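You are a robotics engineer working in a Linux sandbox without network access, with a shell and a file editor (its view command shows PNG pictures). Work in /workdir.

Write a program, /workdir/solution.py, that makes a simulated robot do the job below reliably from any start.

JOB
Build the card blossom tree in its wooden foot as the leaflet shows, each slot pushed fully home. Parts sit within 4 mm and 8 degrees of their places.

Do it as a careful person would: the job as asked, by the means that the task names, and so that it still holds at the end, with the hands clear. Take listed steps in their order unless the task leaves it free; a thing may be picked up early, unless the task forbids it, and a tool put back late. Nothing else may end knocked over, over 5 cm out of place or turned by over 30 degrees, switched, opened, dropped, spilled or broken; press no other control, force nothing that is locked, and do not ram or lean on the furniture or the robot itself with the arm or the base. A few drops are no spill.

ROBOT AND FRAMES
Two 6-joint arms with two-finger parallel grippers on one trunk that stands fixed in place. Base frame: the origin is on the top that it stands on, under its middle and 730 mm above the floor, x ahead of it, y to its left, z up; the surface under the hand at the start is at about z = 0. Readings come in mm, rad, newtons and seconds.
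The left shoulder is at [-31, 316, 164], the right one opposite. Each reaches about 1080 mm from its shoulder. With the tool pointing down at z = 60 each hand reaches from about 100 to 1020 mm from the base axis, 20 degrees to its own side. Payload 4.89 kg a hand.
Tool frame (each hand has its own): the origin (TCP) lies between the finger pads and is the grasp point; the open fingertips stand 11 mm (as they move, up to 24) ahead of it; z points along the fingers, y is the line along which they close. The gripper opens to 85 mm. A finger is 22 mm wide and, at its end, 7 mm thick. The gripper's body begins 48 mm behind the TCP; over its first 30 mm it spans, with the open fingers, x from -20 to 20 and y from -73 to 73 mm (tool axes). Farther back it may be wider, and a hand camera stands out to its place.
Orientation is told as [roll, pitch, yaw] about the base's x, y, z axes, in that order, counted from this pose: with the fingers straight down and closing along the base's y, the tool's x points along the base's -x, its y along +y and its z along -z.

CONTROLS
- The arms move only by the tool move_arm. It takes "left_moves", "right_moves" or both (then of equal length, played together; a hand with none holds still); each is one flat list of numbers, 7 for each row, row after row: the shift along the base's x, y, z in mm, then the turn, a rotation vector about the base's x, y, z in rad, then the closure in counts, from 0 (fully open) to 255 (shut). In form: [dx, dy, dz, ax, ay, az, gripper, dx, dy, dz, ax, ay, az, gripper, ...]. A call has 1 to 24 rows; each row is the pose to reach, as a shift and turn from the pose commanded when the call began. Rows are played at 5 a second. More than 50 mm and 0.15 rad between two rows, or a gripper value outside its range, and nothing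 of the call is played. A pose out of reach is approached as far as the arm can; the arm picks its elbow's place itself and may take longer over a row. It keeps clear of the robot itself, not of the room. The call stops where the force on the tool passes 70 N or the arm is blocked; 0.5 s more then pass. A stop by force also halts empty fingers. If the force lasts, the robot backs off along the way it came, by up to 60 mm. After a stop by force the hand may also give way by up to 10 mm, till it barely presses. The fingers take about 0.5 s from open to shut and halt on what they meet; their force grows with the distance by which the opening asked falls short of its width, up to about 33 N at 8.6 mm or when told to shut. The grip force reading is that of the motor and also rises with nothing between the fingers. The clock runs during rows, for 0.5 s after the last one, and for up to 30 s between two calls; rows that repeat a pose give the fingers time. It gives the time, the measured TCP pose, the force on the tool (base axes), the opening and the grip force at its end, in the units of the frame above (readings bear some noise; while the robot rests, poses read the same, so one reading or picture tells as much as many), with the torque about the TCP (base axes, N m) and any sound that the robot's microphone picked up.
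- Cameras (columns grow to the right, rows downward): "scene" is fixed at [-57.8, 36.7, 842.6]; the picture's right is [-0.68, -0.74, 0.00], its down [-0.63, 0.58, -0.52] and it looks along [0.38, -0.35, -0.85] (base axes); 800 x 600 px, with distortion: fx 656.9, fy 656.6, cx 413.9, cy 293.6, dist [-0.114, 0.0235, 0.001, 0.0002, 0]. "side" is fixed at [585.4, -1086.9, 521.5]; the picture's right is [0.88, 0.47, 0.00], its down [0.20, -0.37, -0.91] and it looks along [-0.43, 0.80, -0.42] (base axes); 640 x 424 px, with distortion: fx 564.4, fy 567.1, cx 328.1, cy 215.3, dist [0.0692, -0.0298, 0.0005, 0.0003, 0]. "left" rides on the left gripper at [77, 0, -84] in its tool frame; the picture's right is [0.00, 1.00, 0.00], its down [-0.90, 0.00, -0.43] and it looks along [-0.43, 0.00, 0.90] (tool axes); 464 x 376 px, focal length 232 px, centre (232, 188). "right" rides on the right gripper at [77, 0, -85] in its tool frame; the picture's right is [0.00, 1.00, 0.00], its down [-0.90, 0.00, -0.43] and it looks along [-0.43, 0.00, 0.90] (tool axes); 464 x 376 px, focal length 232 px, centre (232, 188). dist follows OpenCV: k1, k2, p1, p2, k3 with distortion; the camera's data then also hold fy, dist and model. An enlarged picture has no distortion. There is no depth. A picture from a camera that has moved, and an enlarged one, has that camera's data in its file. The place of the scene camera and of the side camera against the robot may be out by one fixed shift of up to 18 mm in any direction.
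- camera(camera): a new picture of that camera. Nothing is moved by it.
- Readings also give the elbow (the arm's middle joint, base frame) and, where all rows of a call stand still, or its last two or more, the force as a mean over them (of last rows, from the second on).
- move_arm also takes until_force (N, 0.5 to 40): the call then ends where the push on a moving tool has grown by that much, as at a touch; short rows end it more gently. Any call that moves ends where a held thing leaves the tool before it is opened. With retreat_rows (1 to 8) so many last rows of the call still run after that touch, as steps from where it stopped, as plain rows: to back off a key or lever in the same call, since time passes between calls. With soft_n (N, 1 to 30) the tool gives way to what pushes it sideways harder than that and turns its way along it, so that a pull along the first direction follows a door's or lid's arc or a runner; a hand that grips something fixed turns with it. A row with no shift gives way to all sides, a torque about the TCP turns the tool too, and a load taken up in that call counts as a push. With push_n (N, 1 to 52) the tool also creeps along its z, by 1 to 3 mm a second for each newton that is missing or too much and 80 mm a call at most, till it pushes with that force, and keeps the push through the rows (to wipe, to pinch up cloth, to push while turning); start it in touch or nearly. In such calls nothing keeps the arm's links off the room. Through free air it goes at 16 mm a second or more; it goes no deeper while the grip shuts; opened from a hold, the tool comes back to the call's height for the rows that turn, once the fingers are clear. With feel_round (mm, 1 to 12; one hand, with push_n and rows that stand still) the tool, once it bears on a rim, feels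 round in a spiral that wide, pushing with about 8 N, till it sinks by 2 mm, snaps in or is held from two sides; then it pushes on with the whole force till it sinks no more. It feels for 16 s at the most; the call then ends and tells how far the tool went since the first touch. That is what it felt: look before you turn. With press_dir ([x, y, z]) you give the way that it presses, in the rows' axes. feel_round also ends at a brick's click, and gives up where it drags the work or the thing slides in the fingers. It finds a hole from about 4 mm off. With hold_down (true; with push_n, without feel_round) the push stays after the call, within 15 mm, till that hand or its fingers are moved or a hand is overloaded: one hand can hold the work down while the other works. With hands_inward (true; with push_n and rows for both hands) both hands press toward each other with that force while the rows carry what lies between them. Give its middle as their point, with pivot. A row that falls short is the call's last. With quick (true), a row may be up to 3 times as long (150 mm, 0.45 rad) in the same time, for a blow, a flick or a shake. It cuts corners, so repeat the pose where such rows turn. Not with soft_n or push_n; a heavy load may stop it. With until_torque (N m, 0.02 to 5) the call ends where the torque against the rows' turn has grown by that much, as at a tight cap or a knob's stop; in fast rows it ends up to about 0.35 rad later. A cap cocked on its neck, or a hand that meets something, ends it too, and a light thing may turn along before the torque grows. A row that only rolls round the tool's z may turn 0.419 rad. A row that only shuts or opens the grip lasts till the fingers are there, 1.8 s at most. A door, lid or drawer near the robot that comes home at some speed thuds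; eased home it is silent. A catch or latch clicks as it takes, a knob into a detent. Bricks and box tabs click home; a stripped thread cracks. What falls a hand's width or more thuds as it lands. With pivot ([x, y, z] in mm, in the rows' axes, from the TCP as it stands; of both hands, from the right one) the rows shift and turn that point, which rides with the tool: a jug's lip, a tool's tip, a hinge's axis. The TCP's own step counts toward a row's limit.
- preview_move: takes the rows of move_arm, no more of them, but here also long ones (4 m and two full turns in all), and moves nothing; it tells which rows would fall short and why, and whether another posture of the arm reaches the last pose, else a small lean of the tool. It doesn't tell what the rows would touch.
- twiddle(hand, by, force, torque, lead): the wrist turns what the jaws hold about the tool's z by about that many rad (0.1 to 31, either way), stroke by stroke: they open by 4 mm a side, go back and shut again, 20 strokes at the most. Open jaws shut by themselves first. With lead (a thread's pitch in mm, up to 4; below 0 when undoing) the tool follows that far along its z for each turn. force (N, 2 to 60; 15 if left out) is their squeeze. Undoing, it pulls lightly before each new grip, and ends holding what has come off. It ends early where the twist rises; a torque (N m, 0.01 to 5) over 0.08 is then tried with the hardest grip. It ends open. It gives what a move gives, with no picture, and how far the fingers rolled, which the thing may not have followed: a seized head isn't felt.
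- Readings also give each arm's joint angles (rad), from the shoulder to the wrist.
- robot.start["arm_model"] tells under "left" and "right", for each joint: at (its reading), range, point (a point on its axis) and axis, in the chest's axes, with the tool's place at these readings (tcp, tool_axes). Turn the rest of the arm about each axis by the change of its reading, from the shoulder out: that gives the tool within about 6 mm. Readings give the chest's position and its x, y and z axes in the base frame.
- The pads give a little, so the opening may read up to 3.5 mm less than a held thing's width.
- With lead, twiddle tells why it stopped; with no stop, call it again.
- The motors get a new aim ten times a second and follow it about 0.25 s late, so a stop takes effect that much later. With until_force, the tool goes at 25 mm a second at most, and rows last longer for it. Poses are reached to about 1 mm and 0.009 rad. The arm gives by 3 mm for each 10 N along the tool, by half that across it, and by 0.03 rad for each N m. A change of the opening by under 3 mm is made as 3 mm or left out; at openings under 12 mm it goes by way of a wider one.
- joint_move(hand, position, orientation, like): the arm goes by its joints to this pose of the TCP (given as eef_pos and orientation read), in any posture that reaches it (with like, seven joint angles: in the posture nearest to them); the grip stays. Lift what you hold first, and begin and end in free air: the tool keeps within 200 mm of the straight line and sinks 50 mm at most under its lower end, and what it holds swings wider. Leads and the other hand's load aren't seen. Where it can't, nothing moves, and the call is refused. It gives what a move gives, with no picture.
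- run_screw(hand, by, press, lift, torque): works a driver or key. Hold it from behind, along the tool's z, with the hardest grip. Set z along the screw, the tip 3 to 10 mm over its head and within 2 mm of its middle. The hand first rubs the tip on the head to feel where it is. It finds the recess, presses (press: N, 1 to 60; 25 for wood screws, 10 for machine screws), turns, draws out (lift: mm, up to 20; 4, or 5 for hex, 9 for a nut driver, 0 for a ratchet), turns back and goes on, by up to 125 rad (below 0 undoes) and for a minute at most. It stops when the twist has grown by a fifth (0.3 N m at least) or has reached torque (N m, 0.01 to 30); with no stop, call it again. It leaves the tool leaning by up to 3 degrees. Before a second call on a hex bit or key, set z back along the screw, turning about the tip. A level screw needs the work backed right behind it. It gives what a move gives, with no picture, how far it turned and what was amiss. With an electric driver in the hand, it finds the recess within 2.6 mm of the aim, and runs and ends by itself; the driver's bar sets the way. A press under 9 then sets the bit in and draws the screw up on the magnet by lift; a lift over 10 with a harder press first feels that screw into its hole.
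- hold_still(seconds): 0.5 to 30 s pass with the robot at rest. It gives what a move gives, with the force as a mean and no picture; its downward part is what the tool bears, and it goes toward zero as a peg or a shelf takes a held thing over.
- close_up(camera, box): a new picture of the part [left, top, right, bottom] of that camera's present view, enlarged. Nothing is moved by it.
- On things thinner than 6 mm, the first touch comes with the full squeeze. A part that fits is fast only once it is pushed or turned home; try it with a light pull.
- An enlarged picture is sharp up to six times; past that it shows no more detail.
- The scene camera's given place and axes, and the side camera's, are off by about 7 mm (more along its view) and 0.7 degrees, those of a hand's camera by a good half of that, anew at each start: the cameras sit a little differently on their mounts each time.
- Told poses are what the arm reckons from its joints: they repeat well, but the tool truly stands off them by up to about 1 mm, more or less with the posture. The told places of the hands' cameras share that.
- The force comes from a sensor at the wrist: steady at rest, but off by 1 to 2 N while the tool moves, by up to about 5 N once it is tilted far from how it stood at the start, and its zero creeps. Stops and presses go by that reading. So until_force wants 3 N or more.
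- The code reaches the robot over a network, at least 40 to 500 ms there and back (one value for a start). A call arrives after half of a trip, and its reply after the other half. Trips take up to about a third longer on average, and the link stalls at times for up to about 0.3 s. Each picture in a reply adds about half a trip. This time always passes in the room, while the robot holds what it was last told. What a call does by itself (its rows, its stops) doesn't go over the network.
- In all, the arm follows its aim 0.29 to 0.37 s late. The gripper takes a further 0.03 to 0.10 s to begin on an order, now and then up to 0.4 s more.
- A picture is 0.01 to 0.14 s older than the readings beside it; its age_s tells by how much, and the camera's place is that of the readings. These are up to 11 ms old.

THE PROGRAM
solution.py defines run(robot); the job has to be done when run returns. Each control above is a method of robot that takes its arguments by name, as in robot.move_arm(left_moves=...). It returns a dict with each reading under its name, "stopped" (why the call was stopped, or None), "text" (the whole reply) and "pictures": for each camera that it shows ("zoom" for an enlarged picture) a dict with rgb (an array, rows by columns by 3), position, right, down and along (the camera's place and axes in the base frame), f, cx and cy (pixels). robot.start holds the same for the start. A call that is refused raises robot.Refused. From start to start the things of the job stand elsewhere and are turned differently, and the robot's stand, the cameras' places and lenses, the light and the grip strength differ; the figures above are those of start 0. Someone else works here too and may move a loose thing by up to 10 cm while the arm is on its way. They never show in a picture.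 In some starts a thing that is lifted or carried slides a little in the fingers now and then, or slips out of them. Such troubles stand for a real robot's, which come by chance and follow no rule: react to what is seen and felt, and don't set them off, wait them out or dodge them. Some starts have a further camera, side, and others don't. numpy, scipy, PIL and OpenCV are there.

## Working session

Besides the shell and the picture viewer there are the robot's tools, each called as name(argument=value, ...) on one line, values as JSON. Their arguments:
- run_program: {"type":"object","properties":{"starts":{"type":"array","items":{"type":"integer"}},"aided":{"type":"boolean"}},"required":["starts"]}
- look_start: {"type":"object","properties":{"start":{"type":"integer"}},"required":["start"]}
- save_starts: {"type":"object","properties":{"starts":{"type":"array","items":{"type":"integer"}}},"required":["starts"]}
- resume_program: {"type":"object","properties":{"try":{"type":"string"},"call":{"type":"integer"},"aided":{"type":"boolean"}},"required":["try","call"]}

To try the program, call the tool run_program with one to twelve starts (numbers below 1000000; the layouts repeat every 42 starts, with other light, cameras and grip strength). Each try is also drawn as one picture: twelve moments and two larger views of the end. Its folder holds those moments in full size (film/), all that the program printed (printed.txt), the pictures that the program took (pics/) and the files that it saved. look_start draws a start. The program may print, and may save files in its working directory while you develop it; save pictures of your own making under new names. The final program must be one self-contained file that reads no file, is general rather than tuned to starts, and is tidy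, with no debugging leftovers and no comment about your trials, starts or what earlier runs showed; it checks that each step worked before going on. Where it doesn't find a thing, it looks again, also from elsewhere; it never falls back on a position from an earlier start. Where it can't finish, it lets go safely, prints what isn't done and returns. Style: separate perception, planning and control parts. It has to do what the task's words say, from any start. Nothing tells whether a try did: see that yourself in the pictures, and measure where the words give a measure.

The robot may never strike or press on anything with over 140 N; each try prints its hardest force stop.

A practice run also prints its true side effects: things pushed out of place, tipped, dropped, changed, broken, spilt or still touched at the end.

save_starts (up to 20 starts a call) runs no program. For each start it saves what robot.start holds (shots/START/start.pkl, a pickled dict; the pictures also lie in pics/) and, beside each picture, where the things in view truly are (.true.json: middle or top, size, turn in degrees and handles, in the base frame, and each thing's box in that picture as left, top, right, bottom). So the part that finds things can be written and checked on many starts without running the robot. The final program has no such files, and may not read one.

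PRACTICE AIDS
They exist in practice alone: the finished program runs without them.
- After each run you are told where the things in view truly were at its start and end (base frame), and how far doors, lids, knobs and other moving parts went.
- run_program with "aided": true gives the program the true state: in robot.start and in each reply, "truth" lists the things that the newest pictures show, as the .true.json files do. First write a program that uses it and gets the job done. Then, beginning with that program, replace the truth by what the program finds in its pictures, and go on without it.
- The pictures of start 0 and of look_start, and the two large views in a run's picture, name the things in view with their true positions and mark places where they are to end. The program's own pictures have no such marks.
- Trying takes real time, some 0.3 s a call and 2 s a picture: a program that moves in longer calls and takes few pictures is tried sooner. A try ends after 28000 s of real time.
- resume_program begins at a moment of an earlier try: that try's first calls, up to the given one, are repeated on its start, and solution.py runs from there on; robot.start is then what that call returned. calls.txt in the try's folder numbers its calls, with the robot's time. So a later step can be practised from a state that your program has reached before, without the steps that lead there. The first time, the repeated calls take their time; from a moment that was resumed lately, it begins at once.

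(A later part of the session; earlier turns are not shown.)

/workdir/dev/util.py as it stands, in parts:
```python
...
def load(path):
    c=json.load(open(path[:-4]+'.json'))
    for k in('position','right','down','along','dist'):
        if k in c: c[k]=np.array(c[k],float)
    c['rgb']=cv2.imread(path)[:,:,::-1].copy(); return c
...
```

run_program(starts=[11], aided=true)

```text
start 11: the program ran to its end; ended at 42 s after 29 calls; force stops 0; side effects: none; picture: runs/012_start11/film.png
truly, at the start (base frame, mm): tree foot middle [315.0, -150.0, 16.0], turned -93.0 degrees; short trunk card middle [380.0, -431.0, 93.0], turned -99.0 degrees; tall trunk card middle [450.0, -441.0, 113.0], turned -99.0 degrees; blossom disc middle [212.0, -2.0, 35.0], turned -91.0 degrees; blossom disc middle [250.0, -3.0, 35.0], turned -91.0 degrees; blossom disc middle [288.0, -4.0, 35.0], turned -91.0 degrees; blossom disc middle [326.0, -5.0, 35.0], turned -91.0 degrees; blossom disc middle [364.0, -5.0, 35.0], turned -91.0 degrees; blossom disc middle [293.0, 137.0, 35.0], turned -84.0 degrees; blossom disc middle [331.0, 141.0, 35.0], turned -84.0 degrees; blossom disc middle [369.0, 144.0, 35.0], turned -84.0 degrees; blossom disc middle [407.0, 148.0, 35.0], turned -84.0 degrees; leaflet middle [584.0, -52.0, 133.0], turned -96.0 degrees; trunk stand middle [413.0, -436.0, 15.0], turned -99.0 degrees; middle post middle [375.0, 243.0, 72.0], turned 90.0 degrees; leaflet middle [574.0, 483.0, 133.0], turned -90.0 degrees
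truly, at the end (base frame, mm): tree foot middle [313.0, -220.0, 16.0], turned -93.0 degrees; short trunk card middle [406.0, -461.0, 93.0], turned -100.0 degrees; tall trunk card middle [475.0, -475.0, 113.0], turned -99.0 degrees; blossom disc middle [212.0, -2.0, 35.0], turned -91.0 degrees; blossom disc middle [250.0, -3.0, 35.0], turned -91.0 degrees; blossom disc middle [288.0, -4.0, 35.0], turned -91.0 degrees; blossom disc middle [326.0, -5.0, 35.0], turned -91.0 degrees; blossom disc middle [364.0, -5.0, 35.0], turned -91.0 degrees; blossom disc middle [293.0, 137.0, 35.0], turned -84.0 degrees; blossom disc middle [331.0, 141.0, 35.0], turned -84.0 degrees; blossom disc middle [369.0, 144.0, 35.0], turned -84.0 degrees; blossom disc middle [407.0, 148.0, 35.0], turned -84.0 degrees; blossom rack middle [288.0, -4.0, 12.0], turned -91.0 degrees; leaflet middle [584.0, -52.0, 133.0], turned -96.0 degrees; blossom rack middle [350.0, 143.0, 12.0], turned -84.0 degrees; leaflet middle [574.0, 483.0, 133.0], turned -90.0 degrees
stand normal [480.3, -445.9, 204.3] F [-0.8, 0.2, -0.3] T [0.0, 0.14, -0.02] None
     tall trunk card [479.0, -446.0, 114.0] -99.0 1
     trunk stand [443.0, -440.0, 15.0] -99.0 0
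stand along [474.9, -475.6, 204.4] F [0.1, 1.2, 0.7] T [0.15, -0.06, -0.02] None
     tall trunk card [475.0, -475.0, 114.0] -99.0 0
     trunk stand [440.0, -468.0, 15.0] -100.0 0
STOP stopped in row 5 (right hand): the force on the tool changed by as much as was asked; the commanded pose now lies on the row's line, as far along as the tool got
top [315.0, -149.2, 52.9] F [-0.1, 0.0, 2.2] T [-0.01, -0.03, 0.03] stopped in row 5 (right hand): the force on the tool changed
top drag [289.9, -149.6, 53.0] F [0.3, 0.3, 0.2] T [-0.03, 0.06, 0.0] None
     tree foot [315.0, -150.0, 16.0] -93.0 0
top turn [290.0, -149.6, 52.9] F [0.3, -0.3, 0.1] T [0.05, 0.06, 0.0] None
     tree foot [315.0, -150.0, 16.0] -93.0 0
side push [315.2, -82.6, 36.5] F [-1.2, 6.0, 2.6] T [0.0, 0.07, -0.12] None
side push [315.2, -104.5, 37.2] F [-0.4, 6.1, 2.8] T [0.03, 0.02, 0.03] None
side push [315.6, -126.5, 36.9] F [-0.5, 6.9, 5.0] T [0.41, -0.08, 0.04] None
side push [315.2, -148.5, 37.1] F [-1.1, 6.0, 2.3] T [0.04, -0.03, -0.02] None
     tree foot [313.0, -220.0, 16.0] -93.0 0
```

```bash
cd /workdir; ls -R dev | head -50; cat dev/src/10_geometry.py dev/src/20_kit.py
```

```text
dev:
common.py
feas.py
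lib0.py
mont.py
outline.py
src
t_kin.py
util.py

dev/src:
10_geometry.py
20_kit.py
30_robot.py
40_scene.py
"""Builds the card blossom tree with two arms.

The parts are found with the hand cameras, every motion is checked against a model of
the robot and the table, and every step is verified before the next one begins.
Lengths are in mm and angles in rad; poses are 4 x 4 matrices in the base frame.
"""
import itertools
from dataclasses import dataclass, field, replace

import cv2
import numpy as np
from scipy.spatial.transform import Rotation

HANDS = ("left", "right")
OTHER = {"left": "right", "right": "left"}
UP = np.array([0.0, 0.0, 1.0])


class Trouble(Exception):
    """A step did not work out as planned."""


# ======================================================================================
# Geometry
# ======================================================================================

def pose(position=(0, 0, 0), turn=(0, 0, 0)):
    """Pose from a position and a rotation vector."""
    result = np.eye(4)
    result[:3, :3] = Rotation.from_rotvec(turn).as_matrix()
    result[:3, 3] = position
    return result


def level_pose(x, y, yaw, z=0.0):
    return pose((x, y, z), (0, 0, yaw))


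def inverse(frame):
    result = np.eye(4)
    result[:3, :3] = frame[:3, :3].T
    result[:3, 3] = -frame[:3, :3].T @ frame[:3, 3]
    return result


def apply(frame, points):
    return np.asarray(points, float) @ frame[:3, :3].T + frame[:3, 3]


def shifted(frames, shift):
    """The same poses, moved along the base's axes."""
    result = np.array(frames)
    result[..., :3, 3] += shift
    return result


def yaw_of(frame):
    return np.arctan2(frame[1, 0], frame[0, 0])


def turn_between(a, b):
    """Rotation vector about the base's axes that takes pose a to pose b."""
    return Rotation.from_matrix(b[:3, :3] @ a[:3, :3].T).as_rotvec()


def gap(a, b):
    """Distance and angle between two poses."""
    return np.linalg.norm(a[:3, 3] - b[:3, 3]), np.linalg.norm(turn_between(a, b))


def blend(a, b, share):
    result = pose(a[:3, 3] + share * (b[:3, 3] - a[:3, 3]), share * turn_between(a, b))
    result[:3, :3] = result[:3, :3] @ a[:3, :3]
    return result


def wrap(angle, period=2 * np.pi):
    return (angle + period / 2) % period - period / 2


def unit(vectors):
    return vectors / np.maximum(np.linalg.norm(vectors, axis=-1, keepdims=True), 1e-9)


def sample_outline(corners, step, trim=0.0):
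    """Points along a counter-clockwise polygon, and their outward normals."""
    points, normals = [], []
    for a, b in zip(corners, np.roll(corners, -1, axis=0)):
        length = np.linalg.norm(b - a)
        if length < 2 * trim + 0.5:
            continue
        along = (b - a) / length
        count = max(1, round((length - 2 * trim) / step))
        for offset in trim + (np.arange(count) + 0.5) / count * (length - 2 * trim):
            points.append(a + offset * along)
            normals.append((along[1], -along[0]))
    return np.array(points), np.array(normals)


# ======================================================================================
# The kit
# ======================================================================================

CARD_THICKNESS = 3.0
DISC_RADIUS = 25.0
DISC_SLOT_DEPTH = 13.0
TIP_SLOT_DEPTH = 12.0
FOOT_SLOT_FLOOR = 12.0
STAND_SLOT_FLOOR = 10.0
STAND_OFFSETS = (-35.3, 35.3)
RACK_PITCH = 38.0
RACK_DISC_HEIGHT = 35.0


class Box:
    """A block that stands on the origin of its frame."""

    def __init__(self, length, width, height):
        self.half = np.array([length, width, height]) / 2
        self.centre = np.array([0, 0, height / 2])
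        self.radius = np.linalg.norm(self.half)
        corners = np.array([(1, -1), (1, 1), (-1, 1), (-1, -1)]) * self.half[:2]
        self.top = np.c_[corners, np.full(4, height)]

    def distance(self, points):
        excess = np.abs(points - self.centre) - self.half
        return np.linalg.norm(np.maximum(excess, 0), axis=-1) + np.minimum(excess.max(-1), 0)


class Plate:
    """An outline in the x-z plane of its frame, extruded along y."""

    BORDER = 80

    def __init__(self, outline, thickness=CARD_THICKNESS):
        self.outline = np.array(outline, float)
        self.half_thickness = thickness / 2
        low, high = self.outline.min(0), self.outline.max(0)
        middle = (low + high) / 2
        self.centre = np.array([middle[0], 0, middle[1]])
        self.radius = np.hypot(np.linalg.norm(self.outline - middle, axis=1).max(), thickness / 2)
        self.origin = np.floor(low) - self.BORDER
        size = np.ceil(high - low).astype(int) + 2 * self.BORDER
        inside = np.zeros(size[::-1], np.uint8)
        cv2.fillPoly(inside, [np.round((self.outline - self.origin) * 16).astype(np.int32)], 1, shift=4)
        self.field = (cv2.distanceTransform(1 - inside, cv2.DIST_L2, 5)
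                      - cv2.distanceTransform(inside, cv2.DIST_L2, 5))

    def outline_distance(self, flat_points):
        """Signed distance from the outline, below zero inside."""
        cells = np.round(flat_points - self.origin).astype(int)
        inner = np.clip(cells, 0, np.array(self.field.shape[::-1]) - 1)
        return self.field[inner[..., 1], inner[..., 0]] + np.abs(cells - inner).max(-1)

    def distance(self, points):
        flat = self.outline_distance(points[..., ::2])
        across = np.abs(points[..., 1]) - self.half_thickness
        return np.hypot(np.maximum(flat, 0), np.maximum(across, 0)) + np.minimum(np.maximum(flat, across), 0)

    def spheres(self):
        """Small spheres (x, y, z, radius) along the outline, for a plate that is carried."""
        flat, _ = sample_outline(self.outline, 14.0, trim=2.0)
        return np.c_[flat[:, 0], np.zeros(len(flat)), flat[:, 1], np.full(len(flat), 2.0)]


def mirrored(half):
    return half + [(-x, z) for x, z in reversed(half)]


def tip_notch(x, top):
    """A chamfered slot in a top edge, passed from right to left."""
    floor = top - TIP_SLOT_DEPTH
    return [(x + 3.5, top), (x + 1.7, top - 4), (x + 1.7, floor),
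            (x - 1.7, floor), (x - 1.7, top - 4), (x - 3.5, top)]


def disc_outline():
    mouth = np.arcsin(3.5 / DISC_RADIUS)
    rim = [(DISC_RADIUS * np.sin(a), -DISC_RADIUS * np.cos(a)) for a in np.linspace(mouth, np.pi - 0.06, 24)]
    return mirrored([(1.7, DISC_SLOT_DEPTH - DISC_RADIUS), (1.7, 4 - DISC_RADIUS)] + rim)


BRANCHES = ([(33.5, 0), (35, 3), (35, 22), (22, 40), (19, 58), (58, 71.5), (100, 88.5), (118, 105), (118, 125)]
            + tip_notch(105, 125)
            + [(92, 125), (89, 111), (55, 94), (20, 84.5), (20, 97.5), (50, 118.5), (68, 141), (68, 165)]
            + tip_notch(55, 165) + [(42, 165), (40, 143.5), (16, 124.5)])
SHAPES = {
    "short": Plate(mirrored(BRANCHES + [(15, 130), (3.5, 130), (1.7, 126), (1.7, 65.3)])),
    "tall": Plate(mirrored([(1.7, 65.3), (1.7, 4), (3.5, 0)] + BRANCHES + [(13, 150), (13, 205)]
                           + tip_notch(0, 205)[:3])),
    "disc": Plate(disc_outline()),
    "foot": Box(120, 120, 32),
    "stand": Box(90, 106, 30),
    "rack5": Box(65, 188, 24),
    "rack4": Box(65, 150, 24),
    "leaflet": Plate([(-97, 0), (97, 0), (70, 265), (62, 265)], thickness=420),
}
CARDS = ("short", "tall")
RACKS = {"rack5": 5, "rack4": 4}


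@dataclass(frozen=True)
class Tip:
    """A slotted branch tip: its card, its place on that card and the colour that it takes."""
    card: str
    x: float
    top: float
    colour: str

    def seat(self):
        """Pose of the seated disc in the card's frame."""
        height = self.top - TIP_SLOT_DEPTH + DISC_RADIUS - DISC_SLOT_DEPTH
        return level_pose(self.x, 0, np.pi / 2, height)


TIPS = ([Tip(card, x, 125, "pink") for card in CARDS for x in (105, -105)]
        + [Tip(card, x, 165, "white") for card in CARDS for x in (55, -55)]
        + [Tip("tall", 0, 205, "yellow")])


def rack_seat(rack, index):
    """Pose of a disc in the frame of its rack."""
    return pose((0, (index - (RACKS[rack] - 1) / 2) * RACK_PITCH, RACK_DISC_HEIGHT))


def stand_seat(index):
    return pose((0, STAND_OFFSETS[index], STAND_SLOT_FLOOR))


def foot_seat(quarter):
    """Pose of a card in the foot's frame, for each of the four ways to put it in."""
    return level_pose(0, 0, quarter * np.pi / 2, FOOT_SLOT_FLOOR)
```

```bash
cd /workdir; cat dev/src/30_robot.py dev/src/40_scene.py; cat dev/common.py dev/util.py dev/mont.py dev/lib0.py
```

```text
# ======================================================================================
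# Model of the robot
# ======================================================================================

ARM_BASE = np.array([60.0, -420.0, 0.0])
SHOULDER_HEIGHT, UPPER_ARM, FOREARM = 164.0, 425.0, 392.0
WRIST_SIDEWAYS, WRIST_FORWARD, TOOL_LENGTH = 134.0, 100.0, 242.0
JOINT_LOW = np.array([-2.9, -1.55, 0.22, -1.05, 0.35, -2.98])
JOINT_HIGH = np.array([2.9, 1.85, 2.78, 4.65, 2.79, 2.98])
LEAST_WRIST_REACH = 75.0
FINGERTIP = 24.0
TOOL_DOWN = np.diag([-1.0, 1.0, -1.0, 1.0])
MIRROR = {"right": np.array([1.0, 1.0, 1.0]), "left": np.array([1.0, -1.0, 1.0])}


def arm_points(joints):
    """Joint centres and axes of the right arm; the left arm is its mirror image."""
    q = np.atleast_2d(joints).T[:, :, None]
    zero = np.zeros_like(q[0])
    ahead = np.concatenate([np.cos(q[0]), np.sin(q[0]), zero], axis=1)
    side = np.concatenate([-np.sin(q[0]), np.cos(q[0]), zero], axis=1)

    def leaning(angle):
        return np.sin(angle) * ahead + np.cos(angle) * UP

    pitch = q[1] + q[2] - q[3]
    shoulder = ARM_BASE + SHOULDER_HEIGHT * UP + 0 * ahead
    elbow = shoulder + UPPER_ARM * leaning(q[1])
    wrist = elbow + FOREARM * leaning(q[1] + q[2])
    forward = leaning(pitch + np.pi / 2)
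    tool_z = np.cos(q[4]) * side - np.sin(q[4]) * leaning(pitch)
    tool_x = -np.cos(q[5]) * forward - np.sin(q[5]) * np.cross(tool_z, forward)
    return shoulder, elbow, wrist, side, forward, tool_x, tool_z


def forward_kinematics(hand, joints):
    """Tool poses (n, 4, 4) for joint angles (n, 6)."""
    _, _, wrist, side, forward, tool_x, tool_z = arm_points(joints)
    tool = np.tile(np.eye(4), (len(wrist), 1, 1))
    tool[:, :3, 0] = tool_x * MIRROR[hand]
    tool[:, :3, 2] = tool_z * MIRROR[hand]
    tool[:, :3, 1] = np.cross(tool[:, :3, 2], tool[:, :3, 0])
    tool[:, :3, 3] = (wrist + WRIST_SIDEWAYS * side + WRIST_FORWARD * forward + TOOL_LENGTH * tool_z) * MIRROR[hand]
    return tool


def inverse_kinematics(hand, tools):
    """Joint angles (n, 6) in the posture that the arms start in, and which poses are in reach."""
    tools = np.reshape(tools, (-1, 4, 4))
    tool_x, tool_z, tcp = (tools[:, :3, column] * MIRROR[hand] for column in (0, 2, 3))
    centre = tcp - TOOL_LENGTH * tool_z - ARM_BASE - SHOULDER_HEIGHT * UP
    distance = np.maximum(np.hypot(centre[:, 0], centre[:, 1]), WRIST_SIDEWAYS)
    heading = wrap(np.arctan2(centre[:, 1], centre[:, 0]) - np.arcsin(WRIST_SIDEWAYS / distance))
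    ahead = np.c_[np.cos(heading), np.sin(heading), 0 * heading]
    side = np.cross(UP, ahead)
    forward = unit(np.cross(tool_z, side))
    pitch = np.arctan2(-forward[:, 2], (forward * ahead).sum(1))
    wrist = centre - WRIST_FORWARD * forward
    reach, height = (wrist * ahead).sum(1), wrist[:, 2]
    bend = np.arccos(np.clip((reach ** 2 + height ** 2 - UPPER_ARM ** 2 - FOREARM ** 2)
                             / (2 * UPPER_ARM * FOREARM), -1, 1))
    lean = np.arctan2(reach, height) - np.arctan2(FOREARM * np.sin(bend), UPPER_ARM + FOREARM * np.cos(bend))
    joints = np.c_[heading, lean, bend, wrap(lean + bend - pitch - 1.8) + 1.8,
                   np.arccos(np.clip((tool_z * side).sum(1), -1, 1)),
                   np.arctan2(-(tool_x * np.cross(tool_z, forward)).sum(1), -(tool_x * forward).sum(1))]
    return joints, well_posed(joints)


def well_posed(joints):
    """Which joint angles lie within their ranges and clear of singular postures."""
    lean, bend, wrist = joints[:, 1], joints[:, 2], joints[:, 3]
    reach = (UPPER_ARM * np.sin(lean) + FOREARM * np.sin(lean + bend)
             + WRIST_FORWARD * np.cos(lean + bend - wrist))
    return ((joints >= JOINT_LOW) & (joints <= JOINT_HIGH)).all(1) & (reach >= LEAST_WRIST_REACH)


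def sphere_chain(start, end, radius, count):
    """Spheres (..., count, 4) that cover a capsule."""
    start, end = np.asarray(start, float), np.asarray(end, float)
    centres = start[..., None, :] + np.linspace(0, 1, count)[:, None] * (end - start)[..., None, :]
    return np.concatenate([centres, np.full(centres.shape[:-1] + (1,), float(radius))], axis=-1)


def link_spheres(hand, joints):
    """Spheres (n, m, 4) around an arm, from the shoulder to the flange."""
    shoulder, elbow, wrist, side, forward, _, tool_z = arm_points(joints)
    knee = wrist + WRIST_SIDEWAYS * side
    neck = knee + WRIST_FORWARD * forward
    spheres = np.concatenate([
        sphere_chain(shoulder + 38 * side, shoulder + 158 * side, 62, 4),
        sphere_chain(shoulder + 138 * side, elbow + 138 * side, 54, 12),
        sphere_chain(elbow + 27 * side, elbow + 147 * side, 60, 4),
        sphere_chain(elbow + 7 * side, wrist + 7 * side, 44, 12),
        sphere_chain(wrist - 6 * side, knee, 43, 5),
        sphere_chain(knee - 20 * forward, neck, 43, 4),
        sphere_chain(neck - 20 * tool_z, neck + 85 * tool_z, 43, 4)], axis=1)
    spheres[..., :3] *= MIRROR[hand]
    return spheres


SHOULDER_SPHERES, UPPER_SPHERES, WRIST_SPHERES = slice(0, 4), slice(0, 16), slice(32, None)


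def hand_spheres(opening):
    """Spheres (x, y, z, radius) around the gripper and its camera, in the tool frame."""
    share, half = opening / 85, opening / 2
    back = -13 * share ** 2
    finger = [(x, half + 6, z + back, 6.5) for x in (-5, 5) for z in (18, 8, -2, -12)]
    finger += [(0, half + 11, 6 + back, 6), (0, half + 14, -24 + back, 13), (0, 33 + 27 * share, -42, 13),
               (0, 45 + 17 * share, -56, 11), (0, 54.5 + 8 * share, -70 - 12 * share, 10),
               (0, 18, -66, 19), (0, 30, -92, 22), (-40, 9, -94, 21), (-40, 9, -114, 21)]
    body = [(0, 0, -105, 38), (0, 0, -130, 40), (82, 0, -101, 23), (52, 0, -116, 14)]
    return np.array(finger + [(x, -y, z, r) for x, y, z, r in finger] + body, float)


def fixed_spheres(hand):
    """Spheres around an arm's pedestal."""
    spheres = np.concatenate([sphere_chain(ARM_BASE, ARM_BASE + 20 * UP, 76, 2),
                              sphere_chain(ARM_BASE + 60 * UP, ARM_BASE + 183 * UP, 62, 4)])
    spheres[:, :3] *= MIRROR[hand]
    return spheres


MAST_SPHERES = np.concatenate([sphere_chain((0, 0, 20), (0, 0, 70), 52, 2),
                               sphere_chain((-70, 0, 100), (55, 0, 100), 36, 5),
                               sphere_chain((-15, 0, 130), (-170, 0, 900), 30, 24),
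                               sphere_chain((-170, 0, 940), (-130, 0, 1000), 75, 2)])


# ======================================================================================
# What the program knows about the table, and how much room that leaves
# ======================================================================================

WALL_X = 700.0
CLUTTER_HEIGHT = 150.0
FAR = 60.0


@dataclass(frozen=True)
class Thing:
    kind: str
    pose: np.ndarray
    on: str = None
    colour: str = None

    @property
    def shape(self):
        return SHAPES[self.kind]


@dataclass(frozen=True)
class ArmState:
    """Joints and opening of an arm; what it holds, and that part's pose in the tool frame."""
    joints: np.ndarray
    opening: float = 85.0
    part: str = None
    hold: np.ndarray = None


def sphere_gaps(a, b):
    """For each sphere of a (n, m, 4), the gap to the nearest sphere of b ((n,) k, 4)."""
    centres = np.swapaxes(b[..., :3], -1, -2)
    squares = (a[..., :3] ** 2).sum(-1)[..., None] + (centres ** 2).sum(-2)[..., None, :] - 2 * a[..., :3] @ centres
    return (np.sqrt(np.maximum(squares, 0)) - b[..., None, :, 3]).min(-1) - a[..., 3]


def placed_spheres(tools, spheres):
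    centres = spheres[:, :3] @ np.swapaxes(tools[:, :3, :3], 1, 2) + tools[:, None, :3, 3]
    return np.concatenate([centres, np.broadcast_to(spheres[:, 3:], centres.shape[:2] + (1,))], axis=-1)


@dataclass(frozen=True)
class Scene:
    """Things by name and the state of both arms. Changes give a new scene, so plans can look ahead."""
    things: dict
    arms: dict

    def with_thing(self, name, thing):
        return replace(self, things={**self.things, name: thing})

    def with_arm(self, hand, **changes):
        return replace(self, arms={**self.arms, hand: replace(self.arms[hand], **changes)})

    def moved(self, name, new_pose):
        """The scene with a thing at a new pose; all that rests on it goes along."""
        change = new_pose @ inverse(self.things[name].pose)
        scene = self.with_thing(name, replace(self.things[name], pose=new_pose))
        for other, thing in self.things.items():
            if thing.on == name:
                scene = scene.moved(other, change @ thing.pose)
        return scene

    def taken(self, hand, name, hold):
        scene = self.with_thing(name, replace(self.things[name], on=hand))
        if self.arms[OTHER[hand]].part == name:
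            scene = scene.with_arm(OTHER[hand], part=None, hold=None)
        return scene.with_arm(hand, part=name, hold=hold, opening=CARD_THICKNESS)

    def put(self, hand, on, new_pose, opening):
        name = self.arms[hand].part
        scene = self.with_thing(name, replace(self.things[name], pose=new_pose, on=on))
        return scene.with_arm(hand, part=None, hold=None, opening=opening)

    def tool(self, hand):
        return forward_kinematics(hand, self.arms[hand].joints)[0]

    def pose_of(self, name):
        thing = self.things[name]
        return self.tool(thing.on) @ self.arms[thing.on].hold if thing.on in HANDS else thing.pose

    def arm_spheres(self, hand):
        """Spheres around an arm and its gripper as they stand."""
        arm = self.arms[hand]
        return np.concatenate([link_spheres(hand, arm.joints)[0],
                               placed_spheres(self.tool(hand)[None], hand_spheres(arm.opening))[0]])

    def room_gaps(self, spheres):
        """Gaps to the table, the wall, and the space beside the racks where other things stand."""
        x, y, z, radius = np.moveaxis(spheres, -1, 0)
        gaps = np.minimum(z, WALL_X - x)
        racks = [apply(self.things[rack].pose, SHAPES[rack].top)[:, 1].max() for rack in RACKS if rack in self.things]
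        if racks:
            beside = np.maximum(max(racks) + 25 - y, 290 - x)
            gaps = np.minimum(gaps, np.maximum(beside, z - CLUTTER_HEIGHT))
        behind = np.maximum(np.maximum(470 + 0.6 * z - x, z - 270), -y)
        return np.minimum(gaps, behind) - radius

    def thing_gaps(self, spheres, skip=()):
        gaps = np.full(spheres.shape[:-1], FAR)
        for name, thing in self.things.items():
            if name in skip:
                continue
            frame, shape = self.pose_of(name), thing.shape
            offsets = spheres[..., :3] - apply(frame, shape.centre)
            near = (offsets ** 2).sum(-1) < (shape.radius + spheres[..., 3] + FAR) ** 2
            if near.any():
                local = offsets[near] @ frame[:3, :3] + shape.centre
                gaps[near] = np.minimum(gaps[near], shape.distance(local) - spheres[near][:, 3])
        return gaps

    def clearances(self, hand, joints, touching=(), alone=False):
        """Smallest gaps of an arm's links, its gripper and its load, for each row of joints.

        The load may touch the things named in touching. With alone, the other arm is
        taken to be out of the way.
        """
        arm, other = self.arms[hand], self.arms[OTHER[hand]]
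        joints = np.atleast_2d(joints)
        tools = forward_kinematics(hand, joints)
        links = link_spheres(hand, joints)
        gripper = placed_spheres(tools, hand_spheres(arm.opening))
        skip = {arm.part, other.part} if alone else {arm.part}
        robot = [MAST_SPHERES, fixed_spheres(OTHER[hand])] + ([] if alone else [self.arm_spheres(OTHER[hand])])
        robot = np.concatenate(robot)
        trunk = np.concatenate([np.broadcast_to(fixed_spheres(hand), (len(joints), 6, 4)), links], axis=1)

        def outside(spheres, ignored):
            return np.minimum(np.minimum(self.thing_gaps(spheres, ignored), self.room_gaps(spheres)),
                              sphere_gaps(spheres, robot)).min(1)

        link_gaps = np.minimum(outside(links, skip), sphere_gaps(links[:, 37:], trunk[:, :22]).min(1) + 8)
        gripper_gaps = np.minimum(outside(gripper, skip), sphere_gaps(gripper, trunk[:, :41]).min(1))
        load_gaps = np.full(len(joints), FAR)
        if arm.part:
            outline = self.things[arm.part].shape.spheres()
            load = placed_spheres(tools @ arm.hold, outline)
            load_gaps = np.minimum(outside(load, skip | set(touching)), sphere_gaps(load, trunk[:, :45]).min(1))
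        return link_gaps, gripper_gaps, load_gaps
import sys,pickle,glob,json,os,time
def load_src(pat='[1-9]*.py'):
    g={}
    src=''.join(open(f).read() for f in sorted(glob.glob('/workdir/dev/src/'+pat)))
    open('/tmp/_src.py','w').write(src)
    import importlib.util
    spec=importlib.util.spec_from_file_location('S','/tmp/_src.py'); m=importlib.util.module_from_spec(spec); sys.modules['S']=m; spec.loader.exec_module(m); return m
def truth(s):
    th={}
    for f in glob.glob(f'/workdir/shots/{s}/pics/*.true.json'):
        for t in json.load(open(f))['things']:
            th[(t['name'],tuple(t['centre']))]=t
    return list(th.values())
LAYOUTS=[s for s in range(42) if s!=36]
def true_scene(S,s):
    np=S.np
    th=truth(s); d=pickle.load(open(f'/workdir/shots/{s}/start.pkl','rb'))
    g=lambda n:[t for t in th if t['name']==n]
    P=lambda t,dy=0:S.level_pose(t['centre'][0],t['centre'][1],np.radians(t['yaw']+dy))
    T={}
    T['foot']=S.Thing('foot',P(g('tree foot')[0]))
    a,b=g('short trunk card')[0],g('tall trunk card')[0]
    c=(np.array(a['centre'])+b['centre'])/2; st=S.level_pose(c[0],c[1],np.radians(a['yaw']))
    T['stand']=S.Thing('stand',st); T['short']=S.Thing('short',st@S.stand_seat(0),'stand'); T['tall']=S.Thing('tall',st@S.stand_seat(1),'stand')
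    ds=g('blossom disc'); ds.sort(key=lambda t:0)
    groups=[]
    for t in ds:
        for gr in groups:
            if any(np.linalg.norm(np.array(t['centre'])-u['centre'])<45 for u in gr): gr.append(t);break
        else: groups.append([t])
    while len(groups)>2:
        for i,j in S.itertools.combinations(range(len(groups)),2):
            if any(np.linalg.norm(np.array(t['centre'])-u['centre'])<45 for u in groups[i] for t in groups[j]): groups[i]+=groups.pop(j);break
    for gr in groups:
        r='rack%d'%len(gr); c=np.mean([t['centre'] for t in gr],0); rp=S.level_pose(c[0],c[1],np.radians(gr[0]['yaw']))
        T[r]=S.Thing(r,rp)
        for i in range(len(gr)): T[f'{r}.{i}']=S.Thing('disc',rp@S.rack_seat(r,i),r,{5:['pink','white','white','pink','yellow'],4:['white','pink','pink','white']}[len(gr)][i])
    L=[t for t in g('leaflet') if t['centre'][1]<200] or [{'centre':[560,-300],'yaw':-90}]
    T['leaflet']=S.Thing('leaflet',P(L[0],90))
    return S.Scene(T,{h:S.ArmState(np.delete(d['arm_model'][h]['at'],2)) for h in S.HANDS}),d
import json,cv2,numpy as np,glob
def load(path):
    c=json.load(open(path[:-4]+'.json'))
    for k in('position','right','down','along','dist'):
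        if k in c: c[k]=np.array(c[k],float)
    c['rgb']=cv2.imread(path)[:,:,::-1].copy(); return c
def pics(run): return sorted(glob.glob(f'/workdir/runs/{run}*/pics/*.png'))
def proj(c,P):
    P=np.asarray(P,float)-c['position']
    z=P@c['along']; return np.stack([c['cx']+c['f']*(P@c['right'])/z, c['cy']+c['f']*(P@c['down'])/z],-1)
def rect(c,o,ex,ey,xr,yr,res):
    x=np.arange(xr[0],xr[1],res); y=np.arange(yr[1],yr[0],-res)
    P=np.array(o,float)+x[None,:,None]*np.array(ex)+y[:,None,None]*np.array(ey)
    uv=(proj(c,P)-0.5).astype(np.float32)
    return cv2.remap(c['rgb'],uv[...,0],uv[...,1],cv2.INTER_CUBIC)
import sys,cv2,numpy as np
def mont(ims,cols,out,scale=1.0):
    ims=[cv2.imread(i) if isinstance(i,str) else i for i in ims]
    if scale!=1: ims=[cv2.resize(i,None,fx=scale,fy=scale,interpolation=cv2.INTER_AREA if scale<1 else cv2.INTER_CUBIC) for i in ims]
    h=max(i.shape[0] for i in ims); w=max(i.shape[1] for i in ims)
    rows=(len(ims)+cols-1)//cols
    M=np.zeros((rows*h,cols*w,3),np.uint8)
    for k,i in enumerate(ims):
        if i.ndim==2: i=cv2.cvtColor(i,cv2.COLOR_GRAY2BGR)
        M[k//cols*h:k//cols*h+i.shape[0],k%cols*w:k%cols*w+i.shape[1]]=i
    cv2.imwrite(out,M)
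if __name__=='__main__':
    mont(sys.argv[4:],int(sys.argv[2]),sys.argv[1],float(sys.argv[3]))
import numpy as np, pickle
from scipy.spatial.transform import Rotation as Rot
R0=np.diag([-1.,1,-1])
def RR(rpy): return Rot.from_euler('xyz',rpy).as_matrix()@R0
class Arm:
    def __init__(s,robot,hand):
        s.robot=robot; s.hand=hand; s.last=robot.start
        s.p=np.array(robot.start[hand+'_eef_pos'],float); s.R=RR(robot.start[hand+'_orientation']); s.g=0
    def go(s,p,R=None,g=None,step=45,astep=0.14,**kw):
        p=np.array(p,float); R=s.R if R is None else R
        if g is not None: s.g=g
        while True:
            d=p-s.p; w=Rot.from_matrix(R@s.R.T).as_rotvec()
            n=max(1,int(np.ceil(max(np.linalg.norm(d)/step,np.linalg.norm(w)/astep))))
            m=min(n,24)
            rows=[]
            for i in range(1,m+1): rows+=list(d*i/n)+list(w*i/n)+[s.g]
            r=getattr(s.robot,'move_arm')(**{s.hand+'_moves':[float(x) for x in rows]},**kw)
            s.last=r
            s.p=s.p+d*m/n; s.R=Rot.from_rotvec(w*m/n).as_matrix()@s.R
            if r['stopped']:
                print('STOP',r['stopped']); s.p=np.array(r[s.hand+'_eef_pos']); s.R=RR(r[s.hand+'_orientation']); return r
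            if m==n: return r
def th(r,name): return [t for t in r['truth'] if t['name']==name]
def proj(c,P):
    P=np.atleast_2d(P)-c['position']
    z=P@c['along']; return np.c_[c['cx']+c['f']*(P@c['right'])/z, c['cy']+c['f']*(P@c['down'])/z]
def zoom(robot,hand,P,k):
    c=robot.camera(camera=hand)['pictures'][hand] if not hasattr(zoom,'c') or zoom.c is None else zoom.c
    zoom.c=c
    u,v=proj(c,np.array(P,float))[0]; w,h=232/k,188/k
    u=np.clip(u,w,464-w); v=np.clip(v,h,376-h)
    return robot.close_up(camera=hand,box=[float(u-w),float(v-h),float(u+w),float(v+h)])['pictures']['zoom']
def aim(arm,P,dist,rpy):
    R=RR(rpy); al=R@np.array([-0.4317,0,0.902]); c=np.array(P)-al*dist
    zoom.c=None
    r=arm.go(c-R@np.array([77,0,-84.5]),R); print(r[arm.hand+'_eef_pos'],r[arm.hand+'_orientation'],r[arm.hand+'_joint angles'])
    return r
def show(tag,arm,r=None):
    r=r or arm.last; h=arm.hand
    print(tag,r['clock'],r[h+'_eef_pos'],r[h+'_orientation'],'F',r[h+'_contact_force'],'T',r[h+'_ft_torque'],'w',r[h+'_width'],r[h+'_grip_force'],r['stopped'] or '', [l for l in r['text'].split('\n') if 'sound' in l or 'heard' in l])
def tile(robot,hand,c,pts,k):
    for P in pts: zoom(robot,hand,P,k)
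```

```bash
cd /workdir; cat dev/feas.py; ls runs; ls shots/11 shots/11/pics; python -c "
import pickle
d=pickle.load(open('shots/11/start.pkl','rb'))
for k,v in d.items():
    print(k, type(v), (str(v)[:300] if k not in('pictures',) else {a:{x:(getattr(y,'shape',y)) for x,y in b.items()} for a,b in v.items()}))
"
```

```text
from common import *
S=load_src('[1-4]*.py'); from S import *
def grasp(x,z,tilt,flip):
    # tool pose in the part's frame; fingertip at (x,z)
    T=pose((x,0,z),(0,tilt,0))@TOOL_DOWN@pose((0,0,-FINGERTIP),(0,0,np.pi*flip)); return T
def card_grasps(kind):
    out=[]
    for x,top in ((0,130 if kind=='short' else 205),(55,165),(-55,165),(105,125),(-105,125)):
        for t in (0,15,-15,30,-30,45,-45,60,-60,75,-75):
            tr=np.radians(t); c=np.array([x,top-12.])-12*np.array([np.sin(tr),np.cos(tr)])
            for f in (0,1): out.append(((x,t,f),grasp(c[0],c[1],tr,f)))
    return out
def ok(sc,h,tools,touch=()):
    q,m=inverse_kinematics(h,tools)
    r=np.zeros(len(q),bool)
    if m.any():
        l,g,d=sc.clearances(h,q[m],touch,alone=True); r[m]=(l>6)&(g>1)&(d>1)
    return q,r
H=np.radians(np.arange(-166,167,2))
def free(sc):
    q=np.tile([0,0.0,1.0,1.0,1.57,0],(len(H),1)); q[:,0]=H
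    return sc.thing_gaps(link_spheres('right',q)[:,:16]).min(1)>6
def comp(fr,h):
    i=np.argmin(abs(H-h)); 
    if not fr[i]: return np.zeros_like(fr)
    lab=np.cumsum(~fr); return fr&(lab==lab[i])
def iv(m):
    d=np.diff(np.r_[0,m.astype(int),0]); return [(int(np.degrees(H[a]).round()),int(np.degrees(H[b-1]).round())) for a,b in zip(np.where(d==1)[0],np.where(d==-1)[0])]
def without(sc,*n): return replace(sc,things={k:v for k,v in sc.things.items() if k not in n})
def feas(sc,h,kind,P,lift,on):
    G=card_grasps(kind); T=np.array([P@g for _,g in G]); good=np.ones(len(G),bool)
    sc=sc.with_arm(h,opening=16.).with_thing(kind,Thing(kind,P))
    q0,r=ok(sc,h,T); good&=r
    for i in np.where(good)[0]:
        s2=sc.taken(h,kind,inverse(G[i][1]))
        q,r=ok(s2,h,[shifted(T[i],(0,0,z)) for z in np.linspace(0,lift,4)],on); good[i]=r.all() and np.abs(np.diff(q,axis=0)).max()<1
    return [(G[i][0],q0[i][0]) for i in np.where(good)[0]]
def best(L): 
    return '%d%s'%(len(L),min((abs(g[0])+abs(g[1]),g[:2]) for g,_ in L)[1]) if L else '-'
for s in LAYOUTS:
    sc,d=true_scene(S,s); f0=comp(free(sc),sc.arms['right'].joints[0])
    F=sc.things['foot'].pose
    tree=sc.with_thing('short',Thing('short',F@foot_seat(0),'foot')).with_thing('tall',Thing('tall',F@foot_seat(1),'foot'))
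    line=f'{s} start{iv(f0)} tree{iv(free(tree))}'
    for k in CARDS:
        s1=sc if k=='short' else without(sc,'short')
        f1=comp(free(s1),sc.arms['right'].joints[0])
        for h in HANDS:
            L=feas(s1,h,k,sc.things[k].pose,60,('stand',)); 
            if h=='right': L=[x for x in L if f1[np.argmin(abs(H-x[1]))]]
            line+=f' |p{k[0]}{h[0]} {best(L)}'
    for h in HANDS:
        line+=f' |put{h[0]} '+' '.join(best(feas(without(sc,'short','tall').with_thing('short',Thing('short',F@foot_seat(qq+1))),h,'tall',F@foot_seat(qq),200,('foot','short'))) for qq in (0,1))
    bad=''
    for tip in TIPS:
        P=tree.things[tip.card].pose@tip.seat(); res=[]
        for h in HANDS:
            ts=[t for t in (0,15,-15,30,-30,45,-45,60,-60) for f in (0,1) if ok(tree.with_arm(h,opening=12.),h,[shifted(P@pose(turn=(0,np.radians(t),0))@grasp(0,5,0,f),(0,0,z)) for z in (0,45)])[1].all()]
            res.append(ts[0] if ts else None)
        if res[0]!=0: bad+=f' {tip.colour[0]}{res}'
    print(line.replace(', ',','),bad.replace('None','-'),flush=True)
004_start0
005_start0
006_start11
007_start11
008_start11
009_start11
010_start11
010_start13
010_start14
010_start16
010_start17
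010_start18
010_start21
010_start9
011_start14
011_start15
012_start11
shots/11:
pics
start.pkl

shots/11/pics:
000_left.json
000_left.png
000_left.true.json
000_right.json
000_right.png
000_right.true.json
000_scene.json
000_scene.png
000_scene.true.json
000_side.json
000_side.png
000_side.true.json
stopped <class 'NoneType'> None
text <class 'str'> clock: 0.0
left_eef_pos: [566.3, 200.3, 340.3]
left_orientation: [-0.002, 0.0, 0.003]
left_contact_force: [0.0, 0.0, 0.0]
left_ft_torque: [0.0, 0.0, 0.0]
left_width: 85.1
left_grip_force: 0.0
left_joint angles: [0.164, 0.101, 0.0, 1.48, 1.583, 1.569, 0.168]
left_elbow: [101.0, 406.0, 587.1]
right_ee
clock <class 'float'> 0.0
left_eef_pos <class 'list'> [566.3, 200.3, 340.3]
left_orientation <class 'list'> [-0.002, 0.0, 0.003]
left_contact_force <class 'list'> [0.0, 0.0, 0.0]
left_ft_torque <class 'list'> [0.0, 0.0, 0.0]
left_width <class 'float'> 85.1
left_grip_force <class 'float'> 0.0
left_joint angles <class 'list'> [0.164, 0.101, 0.0, 1.48, 1.583, 1.569, 0.168]
left_elbow <class 'list'> [101.0, 406.0, 587.1]
right_eef_pos <class 'list'> [496.7, -260.2, 301.5]
right_orientation <class 'list'> [0.002, 0.0, 0.0]
right_contact_force <class 'list'> [0.0, 0.0, 0.0]
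right_ft_torque <class 'list'> [0.0, 0.0, 0.0]
right_width <class 'float'> 85.1
right_grip_force <class 'float'> 0.0
right_joint angles <class 'list'> [0.058, -0.105, 0.0, 1.785, 1.681, 1.569, 0.058]
right_elbow <class 'list'> [16.0, -415.9, 587.1]
chest position <class 'list'> [-0.0, -0.0, 163.9]
chest axes <class 'list'> [[1.0, 0.0, 0.0], [0.0, 1.0, 0.0], [0.0, 0.0, 1.0]]
pictures <class 'dict'> {'scene': {'position': (3,), 'right': (3,), 'down': (3,), 'along': (3,), 'f': 641.3, 'cx': 413.9, 'cy': 293.6, 'fy': 641.0, 'dist': (5,), 'model': 'radial', 'age_s': 0.02, 'rgb': (600, 800, 3)}, 'right': {'position': (3,), 'right': (3,), 'down': (3,), 'along': (3,), 'f': 232.0, 'cx': 232.0, 'cy': 188.0, 'age_s': 0.031, 'rgb': (376, 464, 3)}, 'left': {'position': (3,), 'right': (3,), 'down': (3,), 'along': (3,), 'f': 232.0, 'cx': 232.0, 'cy': 188.0, 'age_s': 0.022, 'rgb': (376, 464, 3)}, 'side': {'position': (3,), 'right': (3,), 'down': (3,), 'along': (3,), 'f': 564.4, 'cx': 328.1, 'cy': 215.3, 'fy': 567.1, 'dist': (5,), 'model': 'radial', 'age_s': 0.034, 'rgb': (424, 640, 3)}}
arm_model <class 'dict'> {'left': {'at': [0.16354, 0.1014, 0.0, 1.48074, 1.58284, 1.56975, 0.16685], 'range': [[-2.96706, 2.96706], [-1.65806, 1.95477], [0.0, 0.0], [0.03491, 2.86234], [-1.15192, 4.76475], [-2.96706, 2.96706], [-3.05433, 3.05433]], 'point': [[60.0, 420.0, 0.0], [37.5, 283.8, 0.0], [37.5, 283.8, 0.0], [101.3
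```

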